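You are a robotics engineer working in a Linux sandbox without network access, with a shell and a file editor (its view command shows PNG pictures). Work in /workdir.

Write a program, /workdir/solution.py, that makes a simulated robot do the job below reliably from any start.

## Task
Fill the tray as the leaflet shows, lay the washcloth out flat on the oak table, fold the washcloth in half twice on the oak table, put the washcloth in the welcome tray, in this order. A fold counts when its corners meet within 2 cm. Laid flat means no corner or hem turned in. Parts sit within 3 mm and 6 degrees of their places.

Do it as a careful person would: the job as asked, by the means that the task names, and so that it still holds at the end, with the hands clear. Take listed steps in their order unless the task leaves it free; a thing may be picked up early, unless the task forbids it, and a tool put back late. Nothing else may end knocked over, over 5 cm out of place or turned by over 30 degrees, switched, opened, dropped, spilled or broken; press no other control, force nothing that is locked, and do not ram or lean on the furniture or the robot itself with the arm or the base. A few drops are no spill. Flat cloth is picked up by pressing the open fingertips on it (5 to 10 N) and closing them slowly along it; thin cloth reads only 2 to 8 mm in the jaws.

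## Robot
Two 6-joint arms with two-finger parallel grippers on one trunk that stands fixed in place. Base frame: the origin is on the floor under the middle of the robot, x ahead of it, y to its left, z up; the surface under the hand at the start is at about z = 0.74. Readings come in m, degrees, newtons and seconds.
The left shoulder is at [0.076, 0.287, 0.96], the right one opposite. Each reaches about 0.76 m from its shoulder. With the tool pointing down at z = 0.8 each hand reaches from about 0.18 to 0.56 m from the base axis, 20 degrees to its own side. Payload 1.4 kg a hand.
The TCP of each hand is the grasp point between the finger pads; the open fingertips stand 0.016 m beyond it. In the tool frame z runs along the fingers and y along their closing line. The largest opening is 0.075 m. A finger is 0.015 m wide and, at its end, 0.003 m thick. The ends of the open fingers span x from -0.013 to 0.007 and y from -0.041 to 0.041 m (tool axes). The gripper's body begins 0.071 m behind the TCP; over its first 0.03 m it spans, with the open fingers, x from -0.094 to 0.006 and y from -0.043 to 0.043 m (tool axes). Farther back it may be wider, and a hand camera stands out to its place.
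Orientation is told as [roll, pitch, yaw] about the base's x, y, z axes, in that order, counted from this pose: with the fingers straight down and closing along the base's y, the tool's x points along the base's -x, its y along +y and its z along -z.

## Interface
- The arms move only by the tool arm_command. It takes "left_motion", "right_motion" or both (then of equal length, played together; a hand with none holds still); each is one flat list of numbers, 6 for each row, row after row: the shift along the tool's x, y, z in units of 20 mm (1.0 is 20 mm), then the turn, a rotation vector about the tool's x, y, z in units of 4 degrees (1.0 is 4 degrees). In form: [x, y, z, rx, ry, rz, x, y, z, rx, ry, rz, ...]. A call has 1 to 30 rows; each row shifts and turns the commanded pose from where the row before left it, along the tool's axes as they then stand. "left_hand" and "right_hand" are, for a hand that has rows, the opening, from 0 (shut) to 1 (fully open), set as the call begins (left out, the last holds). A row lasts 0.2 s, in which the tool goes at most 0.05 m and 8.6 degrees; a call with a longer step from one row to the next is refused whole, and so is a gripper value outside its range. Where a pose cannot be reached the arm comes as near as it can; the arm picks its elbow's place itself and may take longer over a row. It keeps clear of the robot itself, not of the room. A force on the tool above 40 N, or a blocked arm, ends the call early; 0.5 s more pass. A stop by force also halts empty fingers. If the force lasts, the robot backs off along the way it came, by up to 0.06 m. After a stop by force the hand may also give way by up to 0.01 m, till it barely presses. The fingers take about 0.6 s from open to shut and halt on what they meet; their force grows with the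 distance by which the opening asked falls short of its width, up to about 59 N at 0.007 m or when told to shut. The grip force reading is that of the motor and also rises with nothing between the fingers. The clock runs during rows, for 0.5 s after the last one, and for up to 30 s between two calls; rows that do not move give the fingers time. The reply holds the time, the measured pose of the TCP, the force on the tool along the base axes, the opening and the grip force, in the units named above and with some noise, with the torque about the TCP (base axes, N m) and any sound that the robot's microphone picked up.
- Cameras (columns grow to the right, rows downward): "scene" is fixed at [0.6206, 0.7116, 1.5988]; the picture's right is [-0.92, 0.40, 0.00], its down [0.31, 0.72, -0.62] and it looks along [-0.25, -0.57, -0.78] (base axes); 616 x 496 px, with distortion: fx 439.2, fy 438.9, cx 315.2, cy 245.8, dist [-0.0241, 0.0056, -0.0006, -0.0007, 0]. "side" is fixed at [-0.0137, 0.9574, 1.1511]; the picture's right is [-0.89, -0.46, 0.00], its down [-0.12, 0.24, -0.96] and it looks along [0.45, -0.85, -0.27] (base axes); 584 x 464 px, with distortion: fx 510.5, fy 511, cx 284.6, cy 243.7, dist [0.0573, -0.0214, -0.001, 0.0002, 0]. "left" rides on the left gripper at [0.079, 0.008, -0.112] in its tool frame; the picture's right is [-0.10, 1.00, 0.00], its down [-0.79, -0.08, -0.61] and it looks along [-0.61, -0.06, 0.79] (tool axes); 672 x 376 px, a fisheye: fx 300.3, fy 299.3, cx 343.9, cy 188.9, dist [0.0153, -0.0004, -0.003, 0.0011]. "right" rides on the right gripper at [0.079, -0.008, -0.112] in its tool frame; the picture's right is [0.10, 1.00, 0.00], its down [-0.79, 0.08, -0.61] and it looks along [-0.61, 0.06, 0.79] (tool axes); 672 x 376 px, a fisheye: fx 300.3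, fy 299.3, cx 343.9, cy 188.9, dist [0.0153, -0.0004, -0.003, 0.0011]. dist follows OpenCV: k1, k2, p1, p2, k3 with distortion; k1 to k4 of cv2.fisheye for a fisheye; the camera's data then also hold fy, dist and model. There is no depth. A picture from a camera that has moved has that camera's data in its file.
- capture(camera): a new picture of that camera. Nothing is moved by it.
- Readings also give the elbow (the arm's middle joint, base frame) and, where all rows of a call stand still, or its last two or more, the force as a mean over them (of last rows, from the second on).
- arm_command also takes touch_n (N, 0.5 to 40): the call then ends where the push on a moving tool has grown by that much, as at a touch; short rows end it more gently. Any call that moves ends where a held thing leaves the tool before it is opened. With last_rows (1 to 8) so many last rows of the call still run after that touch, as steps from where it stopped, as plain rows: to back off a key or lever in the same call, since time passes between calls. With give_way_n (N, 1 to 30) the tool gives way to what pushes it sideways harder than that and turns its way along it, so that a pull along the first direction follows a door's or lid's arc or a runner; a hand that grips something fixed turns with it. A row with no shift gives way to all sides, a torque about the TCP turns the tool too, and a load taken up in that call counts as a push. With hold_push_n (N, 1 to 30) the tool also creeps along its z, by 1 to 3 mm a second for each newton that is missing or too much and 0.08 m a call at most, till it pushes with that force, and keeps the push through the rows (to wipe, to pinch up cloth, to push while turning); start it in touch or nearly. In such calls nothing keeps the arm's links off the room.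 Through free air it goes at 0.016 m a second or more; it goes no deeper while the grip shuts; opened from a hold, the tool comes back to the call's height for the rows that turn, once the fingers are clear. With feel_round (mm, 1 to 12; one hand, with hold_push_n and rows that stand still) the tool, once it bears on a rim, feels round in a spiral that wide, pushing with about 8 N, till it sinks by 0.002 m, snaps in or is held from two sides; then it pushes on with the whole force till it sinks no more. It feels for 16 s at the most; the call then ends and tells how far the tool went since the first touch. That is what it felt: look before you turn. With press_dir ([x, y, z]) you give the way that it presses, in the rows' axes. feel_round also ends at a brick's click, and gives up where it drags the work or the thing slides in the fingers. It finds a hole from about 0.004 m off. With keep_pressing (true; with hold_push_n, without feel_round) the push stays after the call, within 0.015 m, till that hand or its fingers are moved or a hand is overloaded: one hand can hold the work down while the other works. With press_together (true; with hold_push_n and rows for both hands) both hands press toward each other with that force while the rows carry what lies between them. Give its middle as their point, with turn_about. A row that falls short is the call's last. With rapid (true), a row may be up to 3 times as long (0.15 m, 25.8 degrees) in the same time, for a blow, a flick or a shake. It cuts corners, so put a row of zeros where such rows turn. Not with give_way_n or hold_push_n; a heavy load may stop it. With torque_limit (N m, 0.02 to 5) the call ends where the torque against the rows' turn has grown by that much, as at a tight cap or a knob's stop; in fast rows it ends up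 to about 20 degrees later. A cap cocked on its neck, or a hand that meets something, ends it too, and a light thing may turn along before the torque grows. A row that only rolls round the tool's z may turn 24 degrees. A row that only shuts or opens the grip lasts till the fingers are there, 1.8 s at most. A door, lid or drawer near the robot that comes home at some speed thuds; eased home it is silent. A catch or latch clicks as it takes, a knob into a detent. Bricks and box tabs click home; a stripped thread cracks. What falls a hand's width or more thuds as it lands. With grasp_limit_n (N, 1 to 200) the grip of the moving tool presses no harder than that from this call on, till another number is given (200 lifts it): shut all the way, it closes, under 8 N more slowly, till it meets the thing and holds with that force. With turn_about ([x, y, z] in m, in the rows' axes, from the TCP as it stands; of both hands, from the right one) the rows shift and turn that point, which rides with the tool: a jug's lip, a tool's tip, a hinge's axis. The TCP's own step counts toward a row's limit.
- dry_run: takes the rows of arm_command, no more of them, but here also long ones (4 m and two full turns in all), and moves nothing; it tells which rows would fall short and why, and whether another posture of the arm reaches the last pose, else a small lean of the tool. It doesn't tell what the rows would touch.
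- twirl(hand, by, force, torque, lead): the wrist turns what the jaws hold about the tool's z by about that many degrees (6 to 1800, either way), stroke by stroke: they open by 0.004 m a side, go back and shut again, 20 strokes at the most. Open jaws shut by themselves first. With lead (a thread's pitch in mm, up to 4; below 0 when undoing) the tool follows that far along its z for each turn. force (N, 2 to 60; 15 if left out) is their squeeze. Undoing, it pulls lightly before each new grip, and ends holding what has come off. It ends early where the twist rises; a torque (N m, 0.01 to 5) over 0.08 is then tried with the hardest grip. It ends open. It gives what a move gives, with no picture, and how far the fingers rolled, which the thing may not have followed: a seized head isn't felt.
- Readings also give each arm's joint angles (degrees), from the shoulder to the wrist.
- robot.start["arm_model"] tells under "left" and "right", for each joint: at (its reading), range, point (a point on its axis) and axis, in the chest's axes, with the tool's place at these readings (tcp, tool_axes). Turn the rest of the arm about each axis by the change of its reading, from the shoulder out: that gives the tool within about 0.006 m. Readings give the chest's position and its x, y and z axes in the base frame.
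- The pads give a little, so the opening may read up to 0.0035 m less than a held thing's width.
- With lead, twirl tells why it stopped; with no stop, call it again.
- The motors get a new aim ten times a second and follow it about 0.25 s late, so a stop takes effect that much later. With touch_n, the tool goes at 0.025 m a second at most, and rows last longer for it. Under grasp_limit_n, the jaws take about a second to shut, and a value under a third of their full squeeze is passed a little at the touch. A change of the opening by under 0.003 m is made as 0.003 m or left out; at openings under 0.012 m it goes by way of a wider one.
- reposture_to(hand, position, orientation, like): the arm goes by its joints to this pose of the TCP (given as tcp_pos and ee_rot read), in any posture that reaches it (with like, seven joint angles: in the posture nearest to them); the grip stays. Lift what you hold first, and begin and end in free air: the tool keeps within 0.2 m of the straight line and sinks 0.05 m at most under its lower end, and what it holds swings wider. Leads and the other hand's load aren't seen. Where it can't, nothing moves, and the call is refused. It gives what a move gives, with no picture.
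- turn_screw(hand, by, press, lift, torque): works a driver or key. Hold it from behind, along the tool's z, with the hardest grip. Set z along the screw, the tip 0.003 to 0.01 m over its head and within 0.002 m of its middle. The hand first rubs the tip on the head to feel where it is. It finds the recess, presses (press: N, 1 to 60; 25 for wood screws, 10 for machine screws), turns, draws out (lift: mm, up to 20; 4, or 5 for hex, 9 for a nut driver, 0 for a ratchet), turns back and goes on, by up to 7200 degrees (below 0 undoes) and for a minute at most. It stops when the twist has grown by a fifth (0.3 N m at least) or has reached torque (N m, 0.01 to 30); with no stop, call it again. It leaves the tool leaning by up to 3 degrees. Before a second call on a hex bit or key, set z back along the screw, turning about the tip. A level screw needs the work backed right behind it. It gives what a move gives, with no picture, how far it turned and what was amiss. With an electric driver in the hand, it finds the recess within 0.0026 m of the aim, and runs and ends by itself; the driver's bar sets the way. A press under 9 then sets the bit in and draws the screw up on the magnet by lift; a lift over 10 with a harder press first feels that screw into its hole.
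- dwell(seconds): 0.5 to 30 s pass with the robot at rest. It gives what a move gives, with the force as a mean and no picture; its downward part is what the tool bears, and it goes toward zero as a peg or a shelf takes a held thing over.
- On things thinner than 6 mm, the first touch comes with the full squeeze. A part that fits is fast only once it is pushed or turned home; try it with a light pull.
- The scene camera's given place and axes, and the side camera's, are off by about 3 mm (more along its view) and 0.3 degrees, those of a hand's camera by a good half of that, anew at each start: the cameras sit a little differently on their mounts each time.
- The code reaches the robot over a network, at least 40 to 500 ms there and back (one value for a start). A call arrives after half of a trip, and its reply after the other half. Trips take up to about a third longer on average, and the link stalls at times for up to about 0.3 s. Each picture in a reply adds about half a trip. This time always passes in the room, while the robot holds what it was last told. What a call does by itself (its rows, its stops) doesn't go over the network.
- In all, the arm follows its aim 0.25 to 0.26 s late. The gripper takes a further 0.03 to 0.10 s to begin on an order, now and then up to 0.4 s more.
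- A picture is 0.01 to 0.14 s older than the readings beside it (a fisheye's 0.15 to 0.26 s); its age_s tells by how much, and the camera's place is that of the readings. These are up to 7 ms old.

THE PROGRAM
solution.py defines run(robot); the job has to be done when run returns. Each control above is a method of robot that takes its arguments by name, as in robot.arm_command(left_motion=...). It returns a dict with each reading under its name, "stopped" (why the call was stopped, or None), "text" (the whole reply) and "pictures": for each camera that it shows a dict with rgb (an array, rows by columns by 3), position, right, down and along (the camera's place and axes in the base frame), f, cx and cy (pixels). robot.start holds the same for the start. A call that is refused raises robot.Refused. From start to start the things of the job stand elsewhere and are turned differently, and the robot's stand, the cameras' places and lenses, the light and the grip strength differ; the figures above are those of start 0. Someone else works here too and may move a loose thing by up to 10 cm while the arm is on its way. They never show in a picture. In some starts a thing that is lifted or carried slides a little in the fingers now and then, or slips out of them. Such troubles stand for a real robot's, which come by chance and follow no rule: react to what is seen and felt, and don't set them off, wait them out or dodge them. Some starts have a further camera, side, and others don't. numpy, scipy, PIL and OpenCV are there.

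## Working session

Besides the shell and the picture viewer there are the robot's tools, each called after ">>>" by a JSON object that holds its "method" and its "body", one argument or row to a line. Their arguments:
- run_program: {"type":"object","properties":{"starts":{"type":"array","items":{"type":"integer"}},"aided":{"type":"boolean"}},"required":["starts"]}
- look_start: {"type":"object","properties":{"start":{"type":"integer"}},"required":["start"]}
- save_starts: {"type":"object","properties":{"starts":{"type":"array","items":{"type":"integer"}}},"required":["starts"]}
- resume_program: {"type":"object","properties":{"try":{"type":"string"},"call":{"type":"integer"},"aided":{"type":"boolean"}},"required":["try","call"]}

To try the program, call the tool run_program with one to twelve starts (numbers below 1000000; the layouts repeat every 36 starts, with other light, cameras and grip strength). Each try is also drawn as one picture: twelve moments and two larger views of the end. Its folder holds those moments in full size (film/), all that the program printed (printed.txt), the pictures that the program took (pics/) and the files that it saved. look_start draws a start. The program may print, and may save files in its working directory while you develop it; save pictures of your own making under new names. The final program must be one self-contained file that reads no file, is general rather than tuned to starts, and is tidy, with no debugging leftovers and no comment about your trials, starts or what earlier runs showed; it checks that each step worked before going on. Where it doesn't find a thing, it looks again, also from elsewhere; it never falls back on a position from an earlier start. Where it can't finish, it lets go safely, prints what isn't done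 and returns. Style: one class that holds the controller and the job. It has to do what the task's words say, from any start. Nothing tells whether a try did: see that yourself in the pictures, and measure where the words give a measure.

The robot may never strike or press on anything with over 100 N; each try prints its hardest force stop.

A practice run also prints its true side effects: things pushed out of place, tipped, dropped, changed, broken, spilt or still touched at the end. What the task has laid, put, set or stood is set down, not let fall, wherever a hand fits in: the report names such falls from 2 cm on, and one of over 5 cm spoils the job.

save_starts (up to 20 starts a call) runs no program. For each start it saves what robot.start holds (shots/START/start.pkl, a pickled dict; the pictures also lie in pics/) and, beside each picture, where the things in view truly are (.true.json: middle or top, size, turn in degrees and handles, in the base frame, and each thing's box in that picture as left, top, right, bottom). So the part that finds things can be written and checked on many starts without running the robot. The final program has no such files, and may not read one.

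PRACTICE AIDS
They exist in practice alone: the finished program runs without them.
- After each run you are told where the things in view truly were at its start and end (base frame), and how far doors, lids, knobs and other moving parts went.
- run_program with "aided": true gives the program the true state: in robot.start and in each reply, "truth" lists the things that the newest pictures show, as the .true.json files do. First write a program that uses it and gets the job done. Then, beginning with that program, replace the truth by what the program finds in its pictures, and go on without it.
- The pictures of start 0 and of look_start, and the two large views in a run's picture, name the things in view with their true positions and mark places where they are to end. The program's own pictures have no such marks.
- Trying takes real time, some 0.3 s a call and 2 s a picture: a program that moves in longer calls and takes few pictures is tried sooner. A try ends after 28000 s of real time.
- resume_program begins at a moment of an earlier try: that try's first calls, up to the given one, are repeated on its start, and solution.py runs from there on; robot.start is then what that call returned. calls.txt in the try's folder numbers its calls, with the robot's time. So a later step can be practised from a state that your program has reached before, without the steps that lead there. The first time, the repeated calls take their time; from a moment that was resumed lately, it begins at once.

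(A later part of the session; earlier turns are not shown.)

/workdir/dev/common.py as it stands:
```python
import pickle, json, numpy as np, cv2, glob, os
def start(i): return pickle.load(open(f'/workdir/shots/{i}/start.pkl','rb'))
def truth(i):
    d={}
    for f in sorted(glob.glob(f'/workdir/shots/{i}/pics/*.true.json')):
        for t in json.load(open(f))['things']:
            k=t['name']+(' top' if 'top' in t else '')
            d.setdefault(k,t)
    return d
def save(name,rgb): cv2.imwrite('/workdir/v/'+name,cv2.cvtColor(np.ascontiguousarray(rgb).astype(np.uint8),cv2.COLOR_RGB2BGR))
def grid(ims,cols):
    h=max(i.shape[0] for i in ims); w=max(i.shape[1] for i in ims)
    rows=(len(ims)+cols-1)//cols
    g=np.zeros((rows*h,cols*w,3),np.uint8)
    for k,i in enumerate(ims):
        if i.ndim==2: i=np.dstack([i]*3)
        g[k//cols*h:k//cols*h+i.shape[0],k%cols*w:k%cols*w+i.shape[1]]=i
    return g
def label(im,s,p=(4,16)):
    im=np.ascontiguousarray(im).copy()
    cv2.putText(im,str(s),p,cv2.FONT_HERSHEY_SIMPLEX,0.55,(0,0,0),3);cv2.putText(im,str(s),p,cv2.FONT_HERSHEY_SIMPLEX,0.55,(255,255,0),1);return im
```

View /workdir/v/scenes0.png

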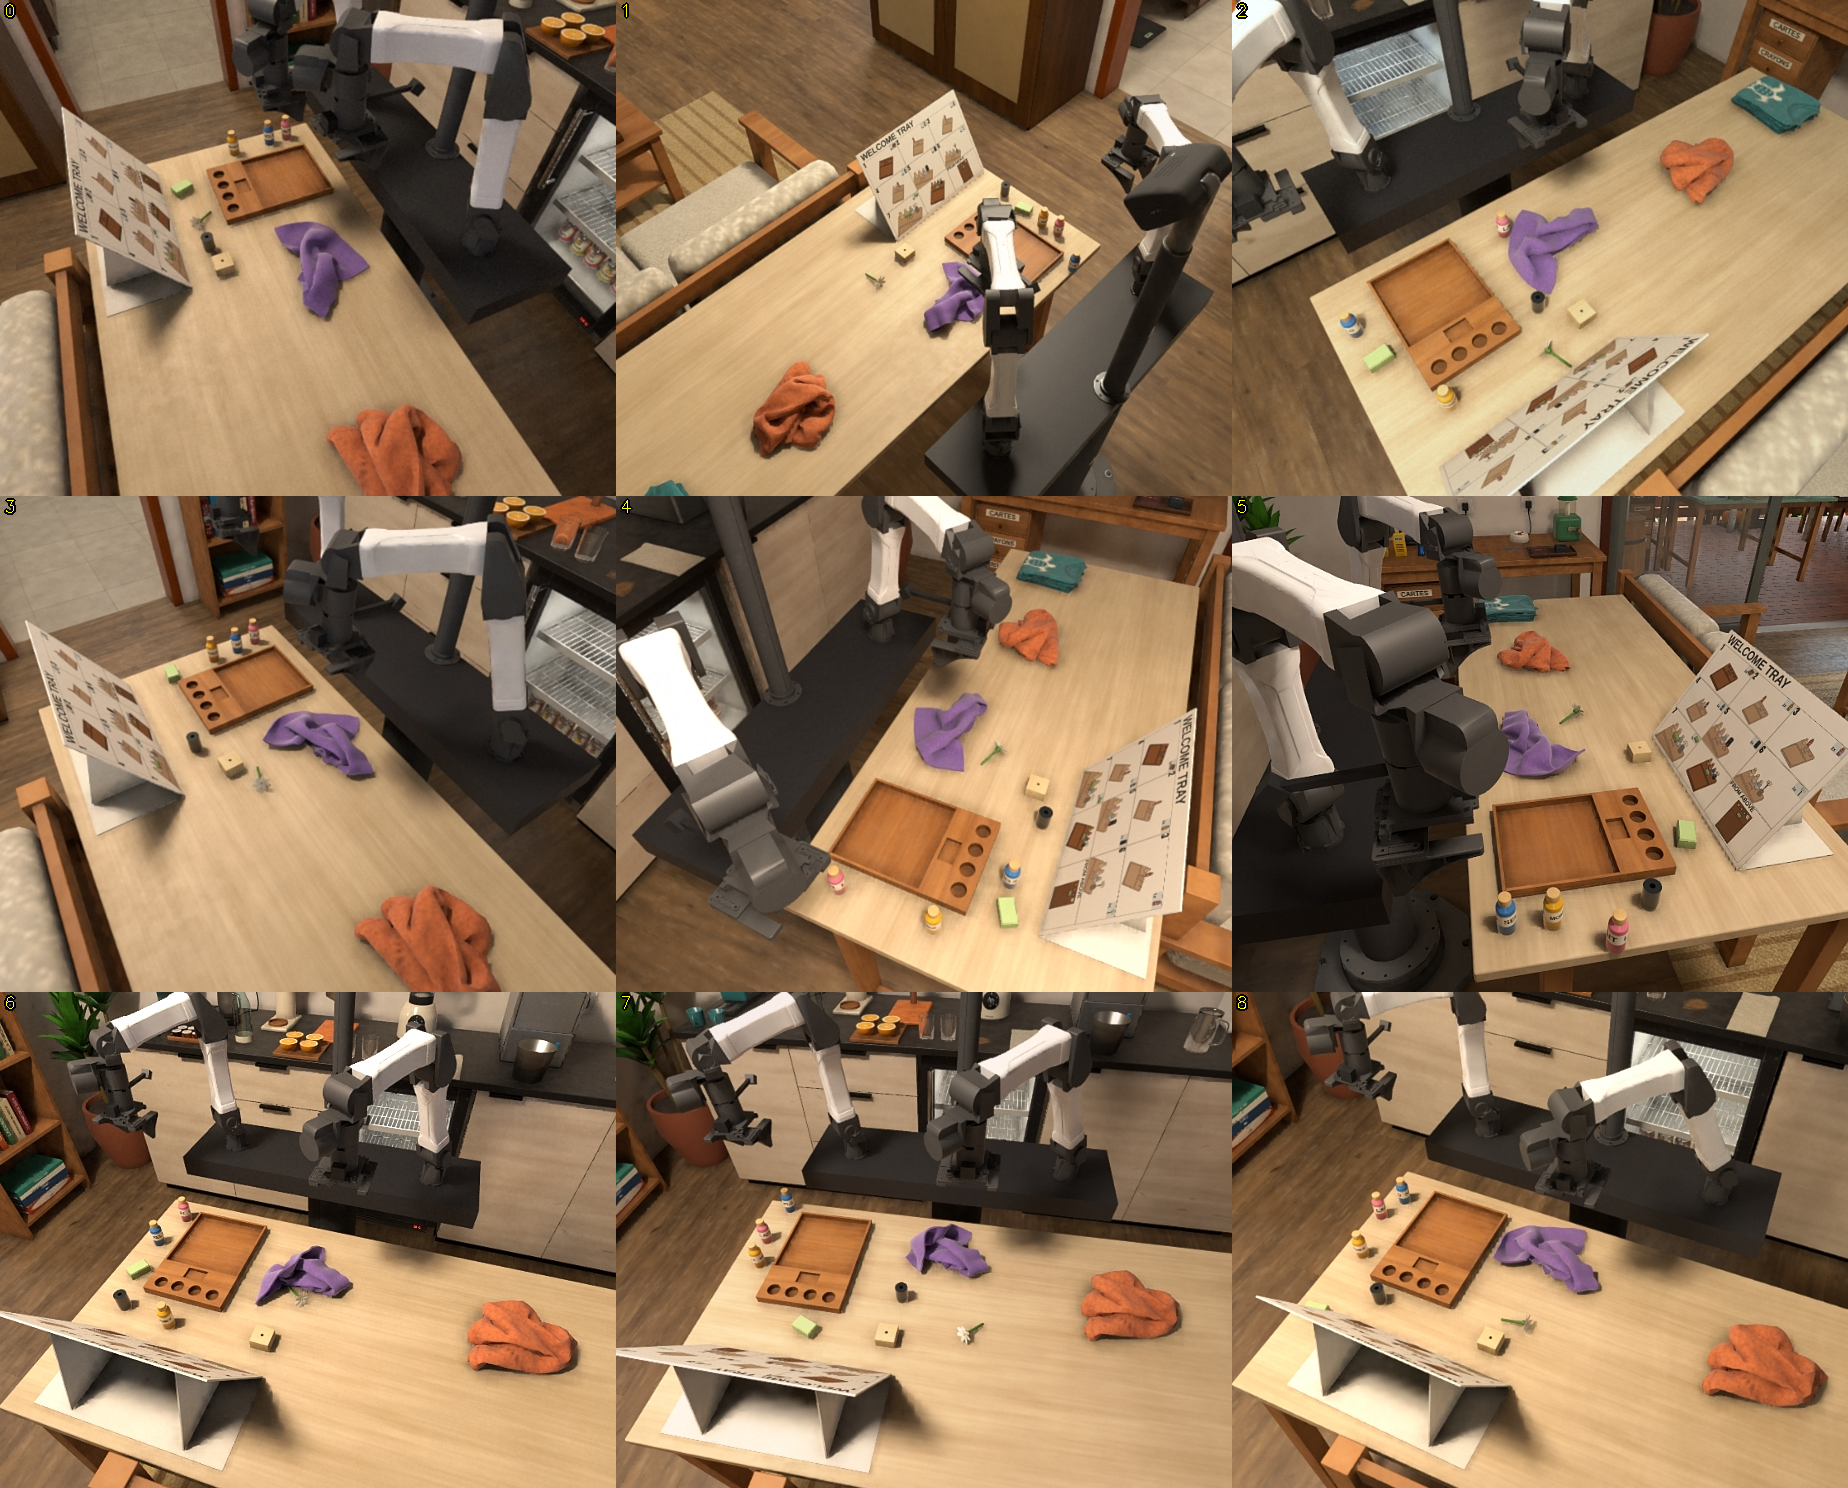

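View /workdir/v/scenes1.png

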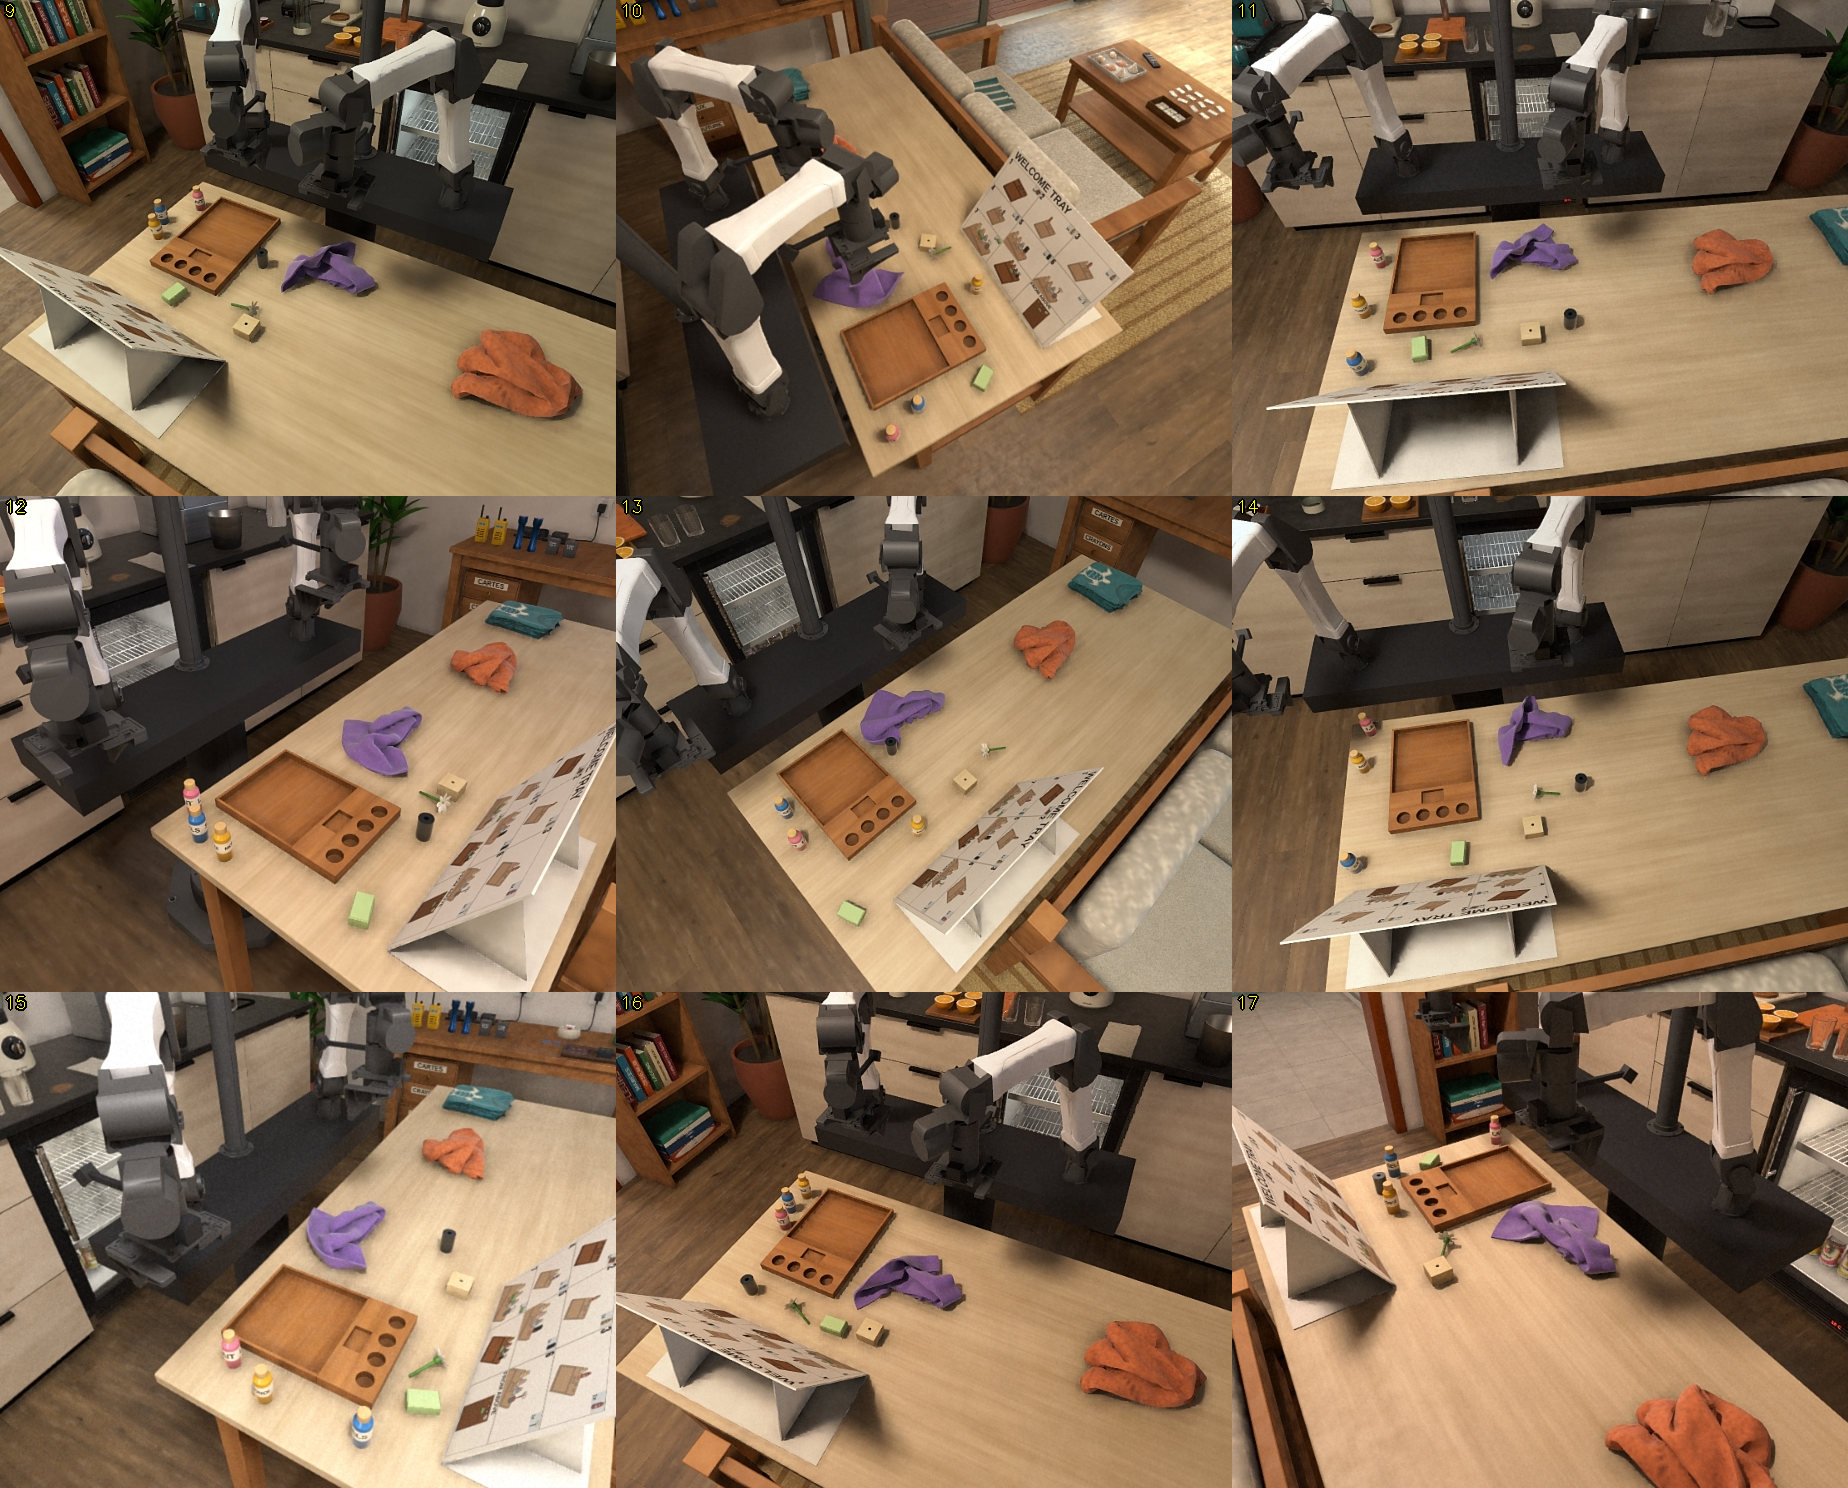

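View /workdir/v/scenes2.png

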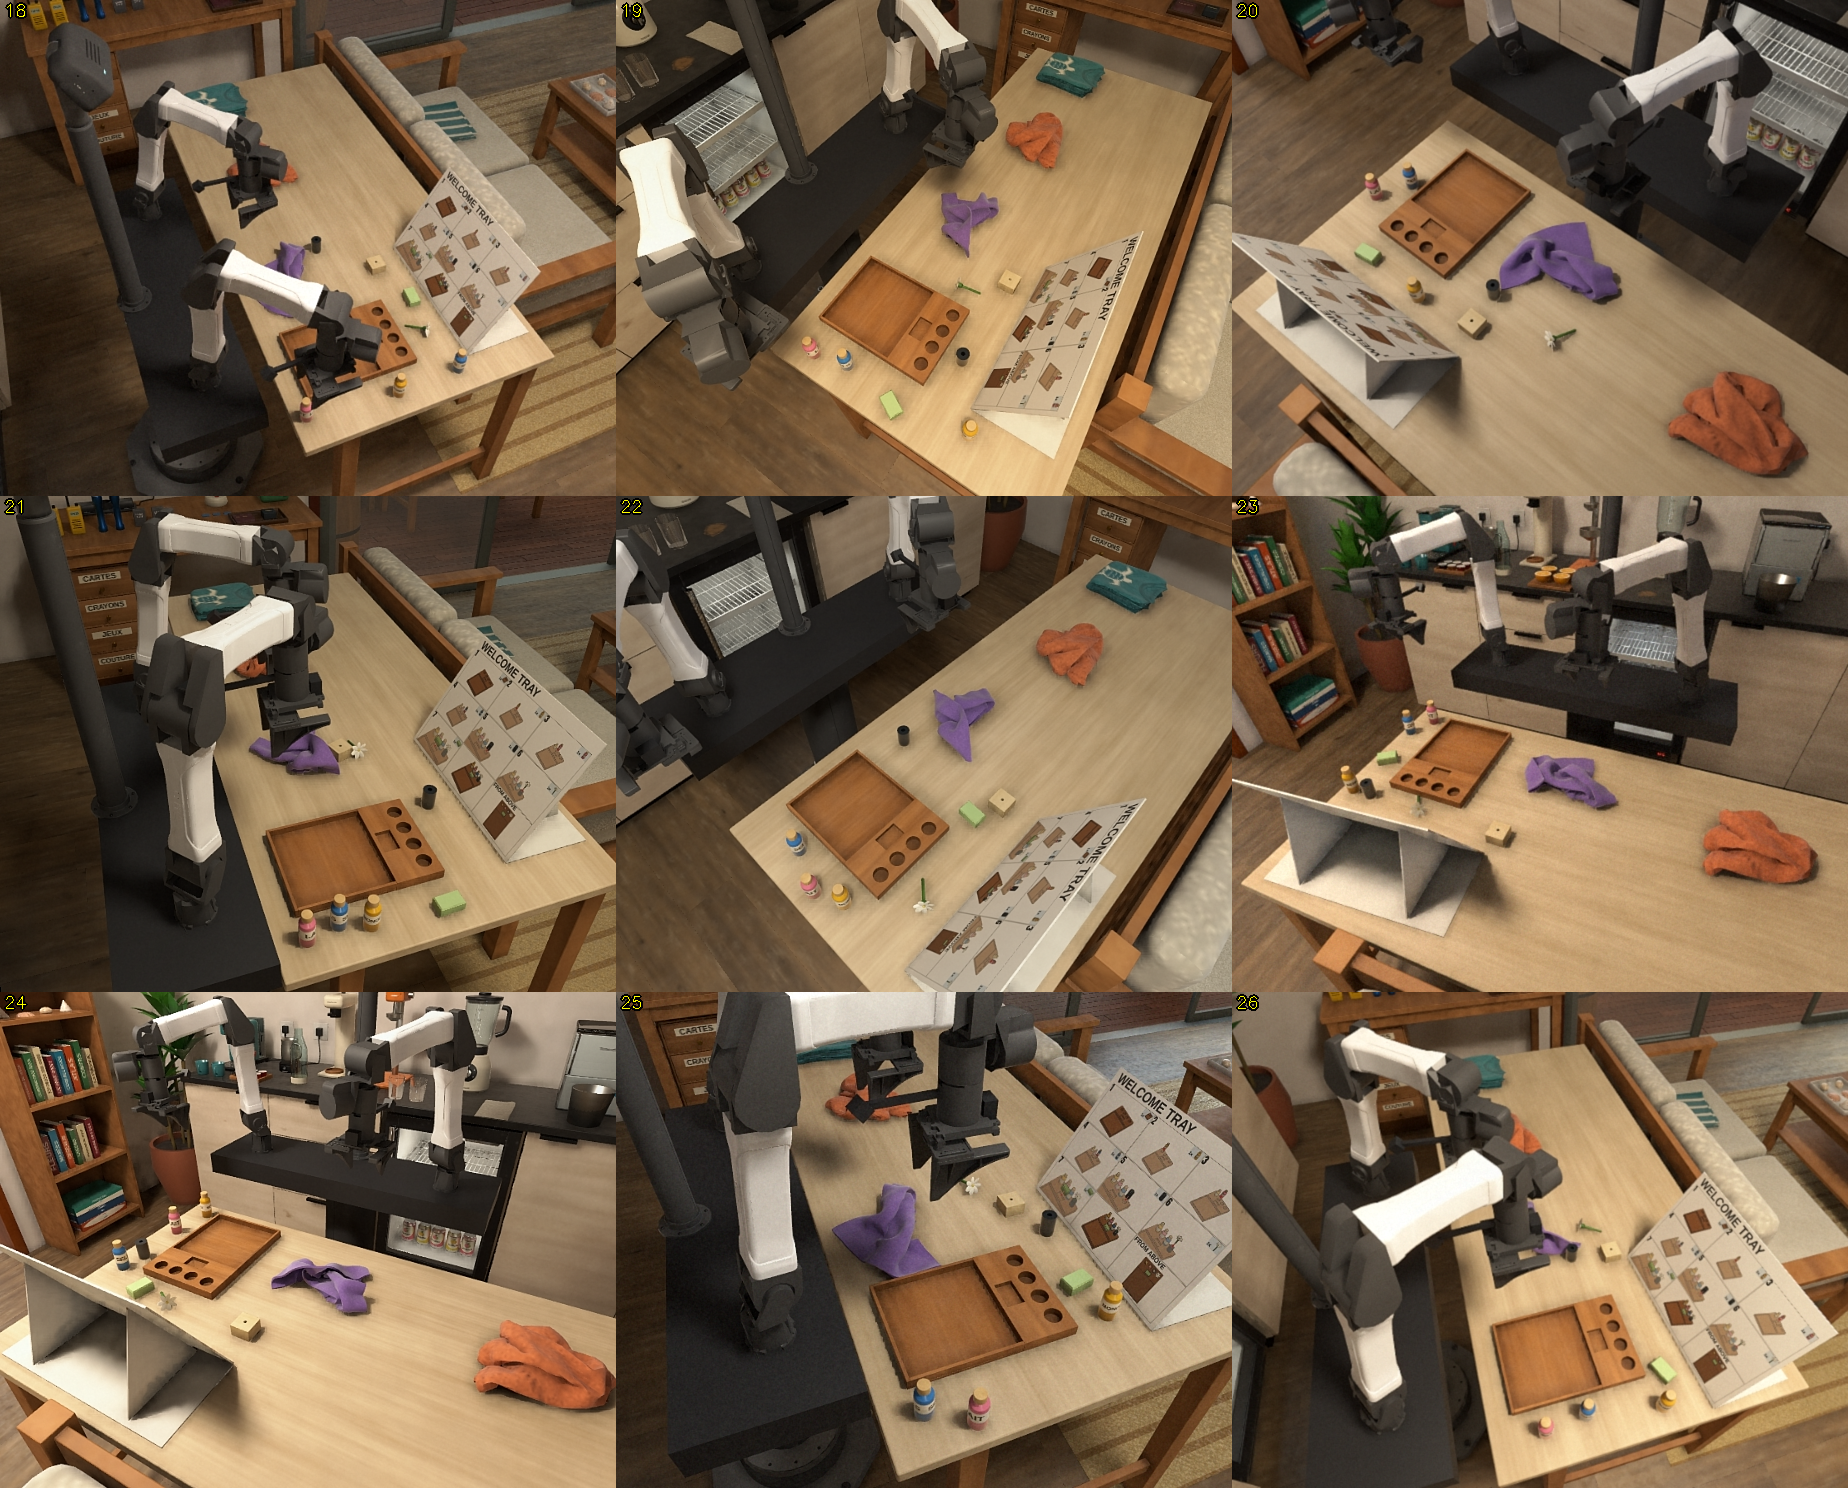

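View /workdir/v/scenes3.png

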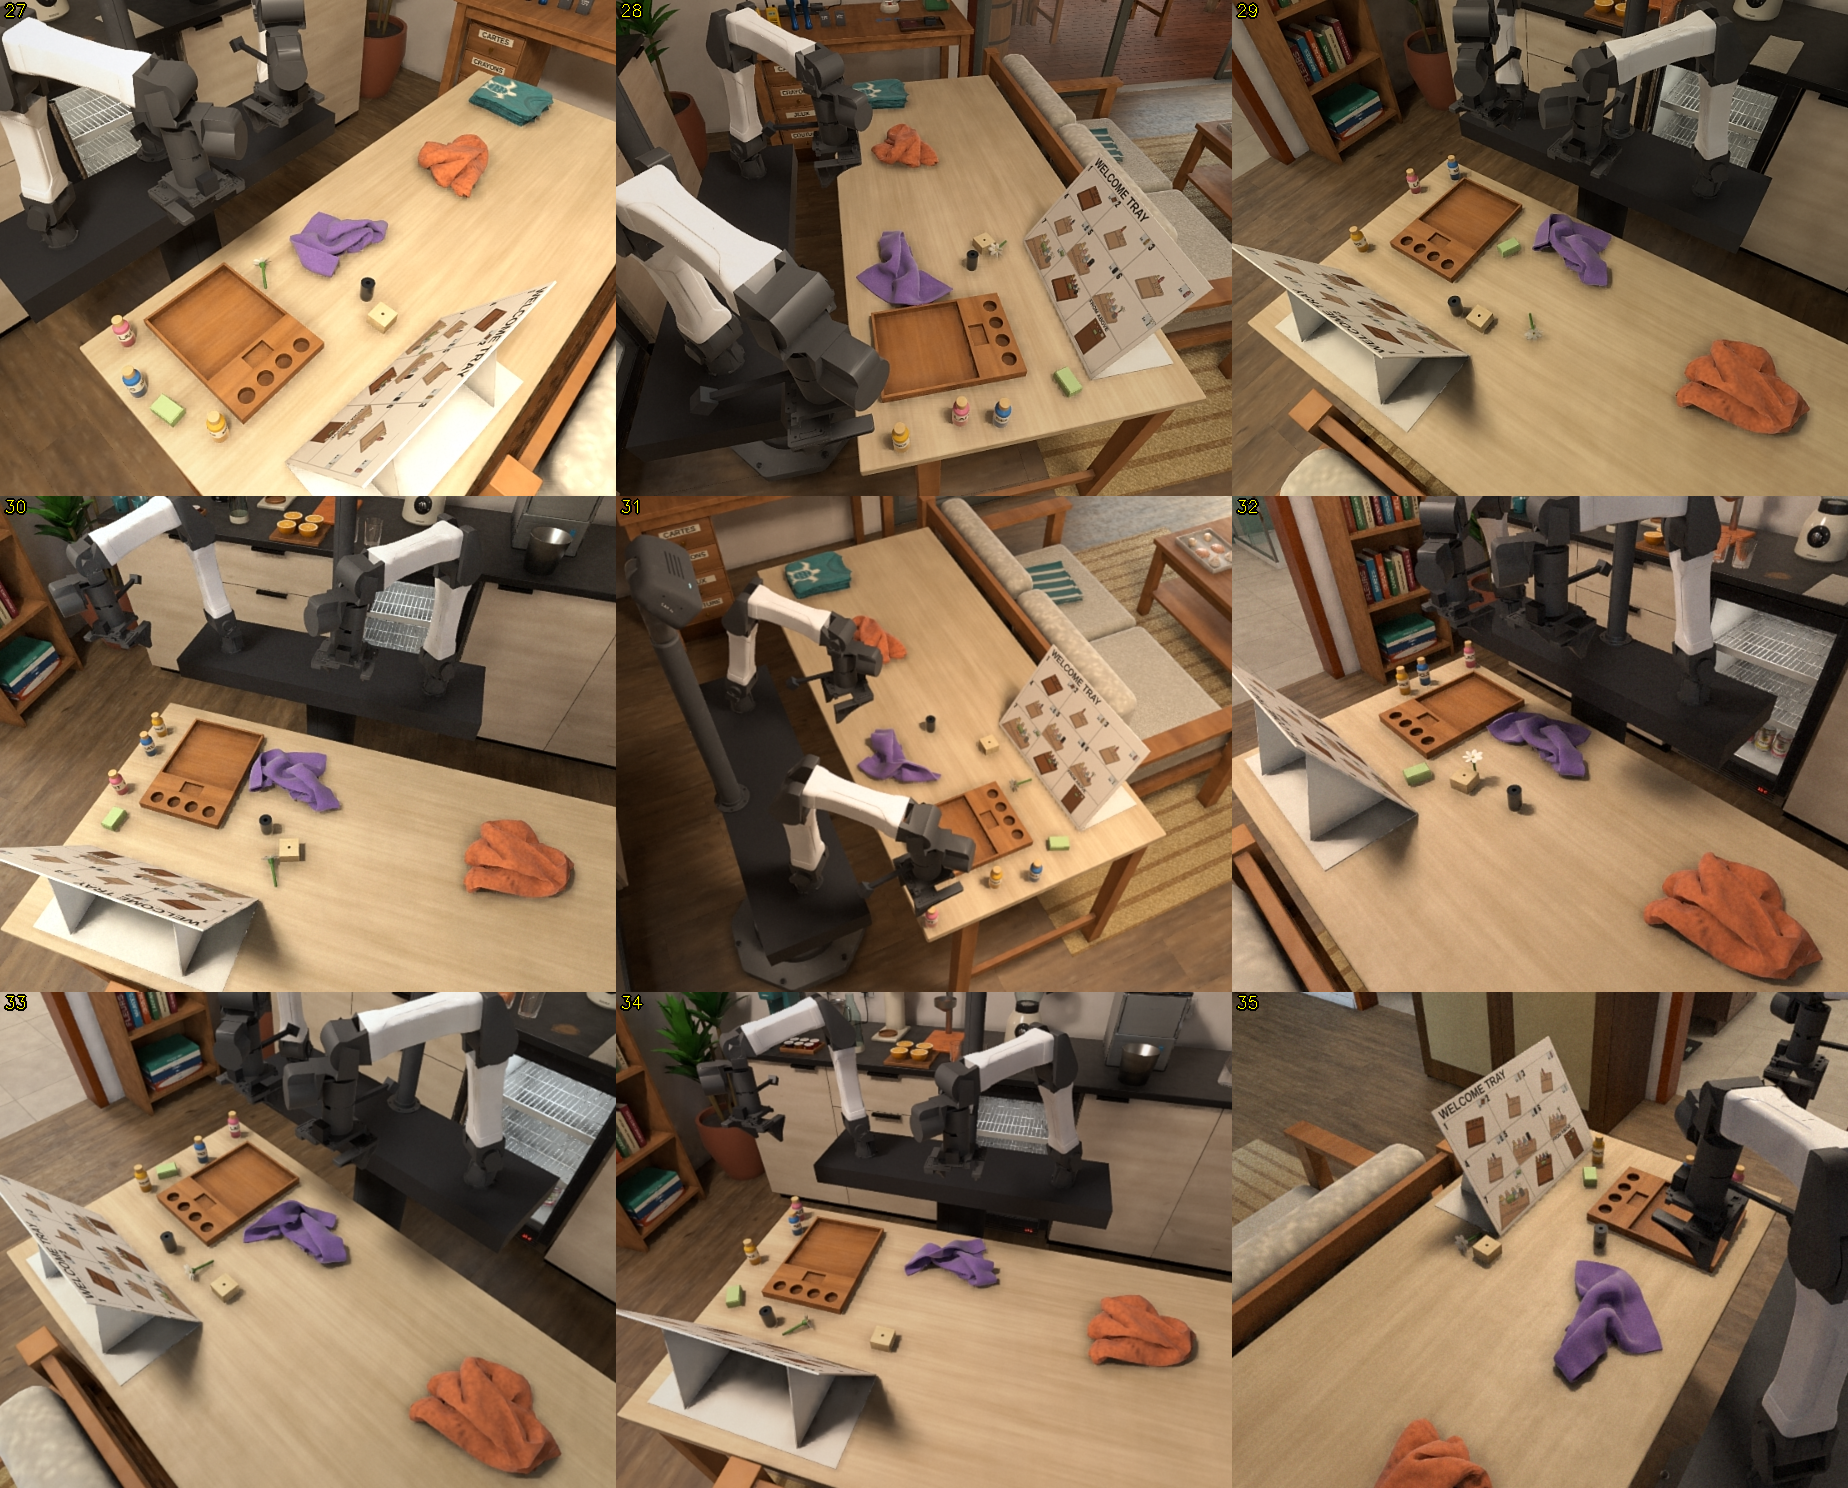

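```bash
cd /workdir/dev; python3 -c "
from common import *
for i in range(36):
    s=start(i);T=truth(i)
    def c(k):
        t=T.get(k)
        return '%.3f,%.3f'%tuple(t.get('centre',t.get('top'))[:2]) if t else '-'
    f=T.get('tiare flower',{})
    print(i,'tray',c('welcome tray top'),'| mon',c('monoi flask'),'lot',c('lotion flask'),'bath',c('bath salts flask'),'soap',c('guest soap'),T.get('guest soap',{}).get('yaw'),'vase',c('bud vase'),'fl',f.get('centre'),f.get('yaw'),f.get('tilt'),'blk',c('flower block'),'cl',c('washcloth'),T['washcloth']['lies_open'], [k for k in T if k not in ('monoi flask','lotion flask','bath salts flask','guest soap','bud vase','tiare flower','washcloth','oak table top','welcome tray top','welcome tray','flower block')])
"

```

```text
0 tray 0.333,-0.175 | mon 0.430,-0.341 lot 0.261,-0.349 bath 0.318,-0.346 soap 0.608,-0.240 -160.0 vase 0.591,-0.013 fl [0.58, -0.112, 0.751] 138.0 75 blk 0.575,0.055 cl 0.373,0.149 0.38 []
1 tray 0.433,-0.225 | mon 0.455,-0.381 lot 0.398,-0.388 bath 0.281,-0.310 soap 0.535,-0.388 -165.0 vase 0.626,-0.401 fl [0.675, 0.135, 0.751] -84.0 75 blk - cl 0.449,0.020 0.33 []
2 tray 0.333,-0.325 | mon 0.570,-0.413 lot 0.284,-0.101 bath 0.321,-0.497 soap 0.409,-0.483 -86.0 vase 0.503,-0.156 fl [0.622, -0.193, 0.751] -72.0 75 blk 0.575,-0.095 cl 0.376,-0.016 0.34 []
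3 tray 0.333,-0.275 | mon 0.400,-0.434 lot 0.262,-0.445 bath 0.325,-0.434 soap 0.528,-0.428 -97.0 vase 0.577,-0.147 fl [0.489, 0.011, 0.751] -36.0 75 blk 0.530,-0.051 cl 0.308,0.011 0.35 []
4 tray 0.333,-0.175 | mon 0.482,-0.322 lot 0.284,-0.327 bath 0.586,-0.181 soap 0.600,-0.246 117.0 vase 0.610,-0.025 fl [0.448, 0.105, 0.751] 158.0 75 blk 0.575,0.055 cl 0.330,0.167 0.34 []
5 tray 0.433,-0.275 | mon 0.403,-0.437 lot 0.490,-0.491 bath 0.331,-0.432 soap 0.680,-0.304 71.0 vase 0.564,-0.430 fl [0.55, 0.136, 0.751] 125.0 75 blk - cl 0.429,0.045 0.38 []
6 tray 0.383,-0.225 | mon 0.647,-0.222 lot 0.302,-0.368 bath 0.414,-0.389 soap 0.527,-0.380 150.0 vase 0.632,-0.350 fl [0.48, 0.033, 0.751] 137.0 75 blk 0.625,0.005 cl 0.425,0.037 0.24 []
7 tray 0.333,-0.325 | mon 0.418,-0.475 lot 0.335,-0.492 bath 0.207,-0.476 soap 0.583,-0.286 68.0 vase 0.463,-0.084 fl [0.527, 0.096, 0.751] 52.0 75 blk 0.575,-0.095 cl 0.313,0.000 0.24 []
8 tray 0.333,-0.275 | mon 0.472,-0.442 lot 0.346,-0.471 bath 0.276,-0.444 soap 0.658,-0.440 -83.0 vase 0.571,-0.329 fl [0.508, -0.021, 0.751] -173.0 75 blk 0.575,-0.045 cl 0.312,-0.011 0.35 []
9 tray 0.333,-0.225 | mon 0.438,-0.390 lot 0.285,-0.366 bath 0.384,-0.420 soap 0.578,-0.205 -10.0 vase 0.390,-0.075 fl [0.531, -0.039, 0.751] -173.0 75 blk 0.575,0.005 cl 0.335,0.091 0.23 []
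10 tray 0.333,-0.275 | mon 0.596,-0.223 lot 0.248,-0.447 bath 0.323,-0.420 soap 0.487,-0.435 -148.0 vase 0.497,0.078 fl [0.575, -0.072, 0.751] -88.0 75 blk 0.551,-0.034 cl 0.326,-0.012 0.36 []
11 tray 0.333,-0.225 | mon 0.467,-0.387 lot 0.309,-0.372 bath 0.617,-0.367 soap 0.585,-0.244 -172.0 vase 0.555,0.098 fl [0.586, -0.145, 0.751] -169.0 75 blk 0.575,0.005 cl 0.324,0.032 0.26 []
12 tray 0.383,-0.125 | mon 0.389,-0.305 lot 0.259,-0.265 bath 0.322,-0.304 soap 0.648,-0.250 -68.0 vase 0.641,-0.039 fl [0.607, 0.055, 0.751] 80.0 75 blk - cl 0.421,0.178 0.35 []
13 tray 0.333,-0.225 | mon 0.586,-0.167 lot 0.422,-0.388 bath 0.333,-0.367 soap 0.627,-0.395 22.0 vase 0.370,-0.064 fl [0.56, 0.137, 0.751] -20.0 75 blk 0.575,0.005 cl 0.302,0.043 0.34 []
14 tray 0.333,-0.125 | mon 0.333,-0.303 lot 0.215,-0.292 bath 0.598,-0.305 soap 0.608,-0.072 172.0 vase 0.484,0.239 fl [0.49, 0.154, 0.751] -10.0 75 blk 0.575,0.105 cl 0.286,0.144 0.24 []
15 tray 0.333,-0.325 | mon 0.368,-0.492 lot 0.282,-0.462 bath 0.537,-0.482 soap 0.598,-0.382 24.0 vase 0.512,0.019 fl [0.579, -0.315, 0.751] 148.0 75 blk 0.575,-0.095 cl 0.297,-0.041 0.33 []
16 tray 0.383,-0.225 | mon 0.318,-0.378 lot 0.440,-0.362 bath 0.382,-0.385 soap 0.645,-0.076 95.0 vase 0.642,-0.308 fl [0.649, -0.163, 0.751] -24.0 75 blk 0.625,0.005 cl 0.470,0.032 0.24 []
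17 tray 0.333,-0.175 | mon 0.579,-0.193 lot 0.238,-0.337 bath 0.526,-0.335 soap 0.435,-0.325 42.0 vase 0.576,-0.280 fl [0.54, 0.001, 0.751] -44.0 75 blk 0.575,0.055 cl 0.310,0.102 0.39 []
18 tray 0.383,-0.275 | mon 0.497,-0.441 lot 0.261,-0.416 bath 0.669,-0.436 soap 0.665,-0.189 -95.0 vase 0.492,0.085 fl [0.63, -0.285, 0.751] 50.0 75 blk 0.625,-0.045 cl 0.371,0.010 0.38 []
19 tray 0.333,-0.175 | mon 0.664,-0.312 lot 0.275,-0.351 bath 0.357,-0.331 soap 0.496,-0.353 153.0 vase 0.574,-0.184 fl [0.496, -0.015, 0.751] -79.0 75 blk 0.575,0.055 cl 0.379,0.179 0.25 []
20 tray 0.383,-0.175 | mon 0.649,-0.085 lot 0.516,-0.359 bath 0.437,-0.316 soap 0.645,-0.246 -82.0 vase 0.541,0.041 fl [0.525, 0.219, 0.751] 71.0 75 blk 0.625,0.055 cl 0.393,0.118 0.38 []
21 tray 0.333,-0.175 | mon 0.354,-0.338 lot 0.236,-0.332 bath 0.299,-0.319 soap 0.505,-0.346 2.0 vase 0.590,-0.090 fl [0.507, 0.144, 0.751] 0.0 75 blk 0.468,0.135 cl 0.374,0.174 0.25 []
22 tray 0.433,-0.225 | mon 0.584,-0.380 lot 0.524,-0.407 bath 0.430,-0.372 soap 0.645,-0.062 176.0 vase 0.386,-0.016 fl [0.687, -0.261, 0.751] 50.0 75 blk - cl 0.441,0.136 0.24 []
23 tray 0.383,-0.275 | mon 0.622,-0.462 lot 0.294,-0.433 bath 0.364,-0.470 soap 0.497,-0.451 -54.0 vase 0.622,-0.408 fl [0.607, -0.273, 0.751] 124.0 75 blk 0.625,-0.045 cl 0.409,0.052 0.32 []
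24 tray 0.433,-0.175 | mon 0.332,-0.327 lot 0.443,-0.343 bath 0.633,-0.344 soap 0.682,-0.235 167.0 vase 0.575,-0.333 fl [0.681, -0.162, 0.751] 152.0 75 blk - cl 0.470,0.145 0.25 []
25 tray 0.333,-0.275 | mon 0.600,-0.364 lot 0.309,-0.466 bath 0.241,-0.426 soap 0.586,-0.286 10.0 vase 0.610,-0.138 fl [0.517, 0.066, 0.751] 10.0 75 blk 0.575,-0.045 cl 0.326,-0.020 0.36 []
26 tray 0.383,-0.225 | mon 0.593,-0.397 lot 0.340,-0.379 bath 0.430,-0.368 soap 0.622,-0.329 -68.0 vase 0.522,0.022 fl [0.602, 0.1, 0.751] -120.0 75 blk 0.625,0.005 cl 0.443,0.129 0.24 []
27 tray 0.383,-0.175 | mon 0.564,-0.318 lot 0.286,-0.324 bath 0.392,-0.368 soap 0.467,-0.356 -170.0 vase 0.562,0.083 fl [0.365, -0.03, 0.751] -130.0 75 blk 0.625,0.055 cl 0.421,0.160 0.3 []
28 tray 0.433,-0.275 | mon 0.355,-0.467 lot 0.473,-0.441 bath 0.548,-0.459 soap 0.705,-0.415 -77.0 vase 0.598,-0.061 fl [0.692, -0.011, 0.751] -49.0 75 blk - cl 0.417,-0.030 0.35 []
29 tray 0.383,-0.225 | mon 0.623,-0.389 lot 0.388,-0.426 bath 0.280,-0.368 soap 0.419,-0.065 -24.0 vase 0.634,-0.056 fl [0.57, 0.11, 0.751] 137.0 75 blk 0.625,0.005 cl 0.338,0.081 0.31 []
30 tray 0.383,-0.225 | mon 0.348,-0.405 lot 0.551,-0.401 bath 0.418,-0.397 soap 0.633,-0.366 -3.0 vase 0.546,-0.010 fl [0.643, 0.043, 0.751] -57.0 75 blk 0.585,0.061 cl 0.398,0.013 0.33 []
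31 tray 0.433,-0.275 | mon 0.487,-0.437 lot 0.301,-0.465 bath 0.586,-0.463 soap 0.690,-0.409 -23.0 vase 0.549,0.088 fl [0.7, -0.2, 0.751] -88.0 75 blk - cl 0.400,0.021 0.25 []
32 tray 0.333,-0.175 | mon 0.414,-0.347 lot 0.200,-0.336 bath 0.348,-0.350 soap 0.577,-0.036 165.0 vase 0.486,0.176 fl [0.491, 0.056, 0.774] 167.0 0 blk 0.518,0.054 cl 0.307,0.091 0.34 ['leaflet']
33 tray 0.383,-0.175 | mon 0.576,-0.339 lot 0.275,-0.342 bath 0.405,-0.323 soap 0.505,-0.346 -25.0 vase 0.643,-0.127 fl [0.627, -0.029, 0.751] 93.0 75 blk 0.625,0.055 cl 0.398,0.068 0.25 []
34 tray 0.383,-0.275 | mon 0.479,-0.466 lot 0.283,-0.438 bath 0.342,-0.415 soap 0.606,-0.442 31.0 vase 0.646,-0.318 fl [0.647, -0.25, 0.751] -142.0 75 blk 0.625,-0.045 cl 0.349,0.058 0.26 []
35 tray 0.383,-0.225 | mon 0.670,-0.330 lot 0.334,-0.397 bath 0.446,-0.370 soap 0.646,-0.249 -56.0 vase 0.516,-0.068 fl [0.751, 0.08, 0.751] -168.0 75 blk - cl 0.414,0.126 0.38 []
```

```bash
cd /workdir; cat > solution.py <<'E'
import numpy as np, os, sys, time, pickle
from scipy.spatial.transform import Rotation as Rot
R0=np.diag([-1.,1,-1])
def rpy(r,p,y): return Rot.from_euler('xyz',[r,p,y],degrees=True).as_matrix()@R0
class C:
    def __init__(s,robot):
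        s.r=robot; s.last=robot.start
        s.cmd={h:s.pose(h) for h in('left','right')}
    def pose(s,h): return np.array(s.last[h+'_tcp_pos']),rpy(*s.last[h+'_ee_rot'])
    def rows(s,h,p,R,v=0.03,w=7):
        p0,Ra=s.cmd[h]; p=np.array(p,float)
        rv=Rot.from_matrix(Ra.T@R).as_rotvec()
        n=int(max(1,np.ceil(np.linalg.norm(p-p0)/v),np.ceil(np.degrees(np.linalg.norm(rv))/w)))
        out=[];Rk=Ra
        for k in range(n):
            out+=list(Rk.T@(p-p0)/n/0.02)+list(np.degrees(rv)/n/4)
            Rk=Rk@Rot.from_rotvec(rv/n).as_matrix()
        s.cmd[h]=(p,R)
        return [float(x) for x in out]
    def go(s,h,p,R,**k):
        t0=time.time()
        s.last=s.r.arm_command(**{h+'_motion':s.rows(h,p,R)},**k)
        q,Q=s.pose(h)
        print('go',h,np.round(p,4),'err',np.round((q-p)*1000,1),np.round(np.degrees(Rot.from_matrix(Q@R.T).as_rotvec()),1),s.last[h+'_ft_force'],s.last[h+'_joint angles'],s.last['stopped'],'t',s.last['t'],'wall %.1f'%(time.time()-t0),list(s.last['pictures']))
def run(robot):
    print(os.getcwd(),os.listdir('.'),[m for m in dir(robot) if m[0]!='_'])
    c=C(robot)
    c.go('right',[0.40,-0.2,1.05],rpy(0,-40,0))
    print(c.last['text'])
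    r=robot.capture(camera='right'); print(r['text'],r.keys())
    c.go('right',[0.55,-0.2,1.05],rpy(0,-60,0))
    robot.capture(camera='right')
    for y in (-0.05,-0.19,-0.33):
        for x,z in ((0.76,1.10),(0.70,0.99),(0.64,0.88)):
            c.go('right',[x-0.02,y,z],rpy(0,-50,0))
            robot.capture(camera='right')
    robot.capture(camera='scene')
    c.go('right',[0.45,-0.2,0.98],rpy(0,0,0))
    robot.capture(camera='right')
    c.go('right',[0.50,-0.175,0.88],rpy(0,0,0))
    robot.capture(camera='right')
    c.go('right',[0.50,-0.175,0.82],rpy(0,0,0))
    robot.capture(camera='right')
    c.go('right',[0.59,-0.09,0.83],rpy(0,0,0))
    robot.capture(camera='right')
    c.go('right',[0.59,-0.09,0.9],rpy(0,0,0))
    c.go('right',[0.4,-0.34,0.9],rpy(0,0,0))
    robot.capture(camera='right')
    r=robot.dry_run(right_motion=c.rows('right',[0.8,-0.3,0.8],rpy(0,0,0)));print(r)
E
```

```text
(no output)
```

>>> {"method": "run_program", "body": {
  "starts": [0],
  "aided": true
}}

```text
start 0: the program ran to its end; ended at 43 s after 35 calls; force stops 0; side effects: none; picture: runs/003_start0/film.png
truly, at the start (base frame, m): monoi flask middle [0.43, -0.341, 0.779], turned -104.0 degrees; lotion flask middle [0.261, -0.349, 0.779], turned 59.0 degrees; bath salts flask middle [0.318, -0.346, 0.779], turned 75.0 degrees; guest soap middle [0.608, -0.24, 0.752], turned -160.0 degrees; bud vase middle [0.591, -0.013, 0.764], turned -142.0 degrees; tiare flower middle [0.58, -0.112, 0.751], turned 138.0 degrees; washcloth middle [0.373, 0.149, 0.758], its own corners [[0.385, 0.245, 0.743], [0.411, 0.144, 0.743], [0.427, -0.003, 0.754], [0.255, 0.192, 0.743]], 38% lying open; oak table top [0.525, 0.375, 0.74], turned -90.0 degrees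; welcome tray top [0.333, -0.175, 0.746], turned -90.0 degrees; welcome tray middle [0.38, -0.175, 0.751], turned -90.0 degrees; flower block middle [0.575, 0.055, 0.754], turned -90.0 degrees
truly, at the end (base frame, m): monoi flask middle [0.43, -0.341, 0.779], turned -104.0 degrees; lotion flask middle [0.261, -0.349, 0.779], turned 59.0 degrees; bath salts flask middle [0.318, -0.346, 0.779], turned 75.0 degrees; guest soap middle [0.608, -0.24, 0.752], turned -160.0 degrees; bud vase middle [0.591, -0.013, 0.764], turned -142.0 degrees; tiare flower middle [0.58, -0.112, 0.751], turned 138.0 degrees; washcloth middle [0.373, 0.149, 0.758], its own corners [[0.385, 0.245, 0.743], [0.411, 0.144, 0.743], [0.427, -0.003, 0.754], [0.255, 0.192, 0.743]], 38% lying open; oak table top [0.525, 0.375, 0.74], turned -90.0 degrees; welcome tray top [0.334, -0.175, 0.746], turned -90.0 degrees; welcome tray middle [0.381, -0.175, 0.751], turned -90.0 degrees; flower block middle [0.575, 0.055, 0.754], turned -90.0 degrees
[ 0.4 -5.1  0.2] [-5.6, -1.6, -1.0] [15.7, 62.1, 0.0, 51.9, 60.9, 90.9, 15.4] None t 36.9 wall 2.4 []
go right [ 0.59 -0.09  0.9 ] err [-77.3 -72.7 -40.3] [ 0.3 -4.4  0.3] [-1.7, -0.7, -0.3] [15.8, 58.4, 0.0, 44.3, 72.9, 90.9, 15.5] None t 38.8 wall 0.9 []
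go right [ 0.4  -0.34  0.9 ] err [-75.2 -74.8 -54.6] [-0.1 -4.4 -0. ] [2.0, -0.8, -0.3] [-21.2, 16.0, 0.0, 117.6, 42.3, 88.5, -21.1] None t 41.8 wall 1.8 []
{'stopped': None, 'text': "right hand would fall short: row 9, 10, 11, 12, 13, 14 (row 9: the arm can't take that pose from this posture; short by 0.029 m and 0.0 degrees; no clear posture reaches the last pose from here)", 'right hand would fall short': "row 9, 10, 11, 12, 13, 14 (row 9: the arm can't take that pose from this posture; short by 0.029 m and 0.0 degrees; no clear posture reaches the last pose from here)", 'truth': [{'name': 'monoi flask', 'centre': [0.43, -0.341, 0.779], 'size': [0.03, 0.03, 0.078], 'yaw': -104.0, 'tilt': 0, 'foot_top_z': [0.74, 0.818]}, {'name': 'lotion flask', 'centre': [0.261, -0.349, 0.779], 'size': [0.03, 0.03, 0.078], 'yaw': 59.0, 'tilt': 0, 'foot_top_z': [0.74, 0.818]}, {'name': 'bath salts flask', 'centre': [0.318, -0.346, 0.779], 'size': [0.03, 0.03, 0.078], 'yaw': 75.0, 'tilt': 0, 'foot_top_z': [0.74, 0.818]}, {'name': 'guest soap', 'centre': [0.608, -0.24, 0.752], 'size': [0.052, 0.032, 0.024], 'yaw': -160.0, 'tilt': 0, 'foot_top_z': [0.74, 0.764]}, {'name': 'bud vase', 'centre': [0.591, -0.013, 0.764], 'size': [0.03, 0.03, 0.048], 'yaw': -142.0, 'tilt': 0, 'foot_top_z': [0.74, 0.788]}, {'name': 'tiare flower', 'centre': [0.58, -0.112, 0.751], 'size': [0.042, 0.042, 0.067], 'yaw': 138.0, 'tilt': 75, 'foot_top_z': [0.718, 0.784]}, {'name': 'washcloth', 'centre': [0.373, 0.149, 0.758], 'corners': [[0.413, 0.277, 0.749], [0.255, 0.192, 0.743], [0.316, 0.027, 0.754], [0.427, -0.003, 0.754]], 'top_z': 0.795, 'own_corners': [[0.385, 0.245, 0.743], [0.411, 0.144, 0.743], [0.427, -0.003, 0.754], [0.255, 0.192, 0.743]], 'lies_open': 0.38}, {'name': 'oak table', 'top': [0.525, 0.375,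 0.74], 'size': [1.53, 0.68], 'yaw': -90.0}, {'name': 'welcome tray', 'top': [0.334, -0.175, 0.746], 'size': [0.196, 0.192], 'yaw': -90.0}, {'name': 'welcome tray', 'centre': [0.381, -0.175, 0.751], 'size': [0.21, 0.3, 0.022], 'yaw': -90.0, 'tilt': 0, 'foot_top_z': [0.74, 0.762]}, {'name': 'flower block', 'centre': [0.575, 0.055, 0.754], 'size': [0.044, 0.044, 0.028], 'yaw': -90.0, 'tilt': 0, 'foot_top_z': [0.74, 0.768]}], 'pictures': {}}
```

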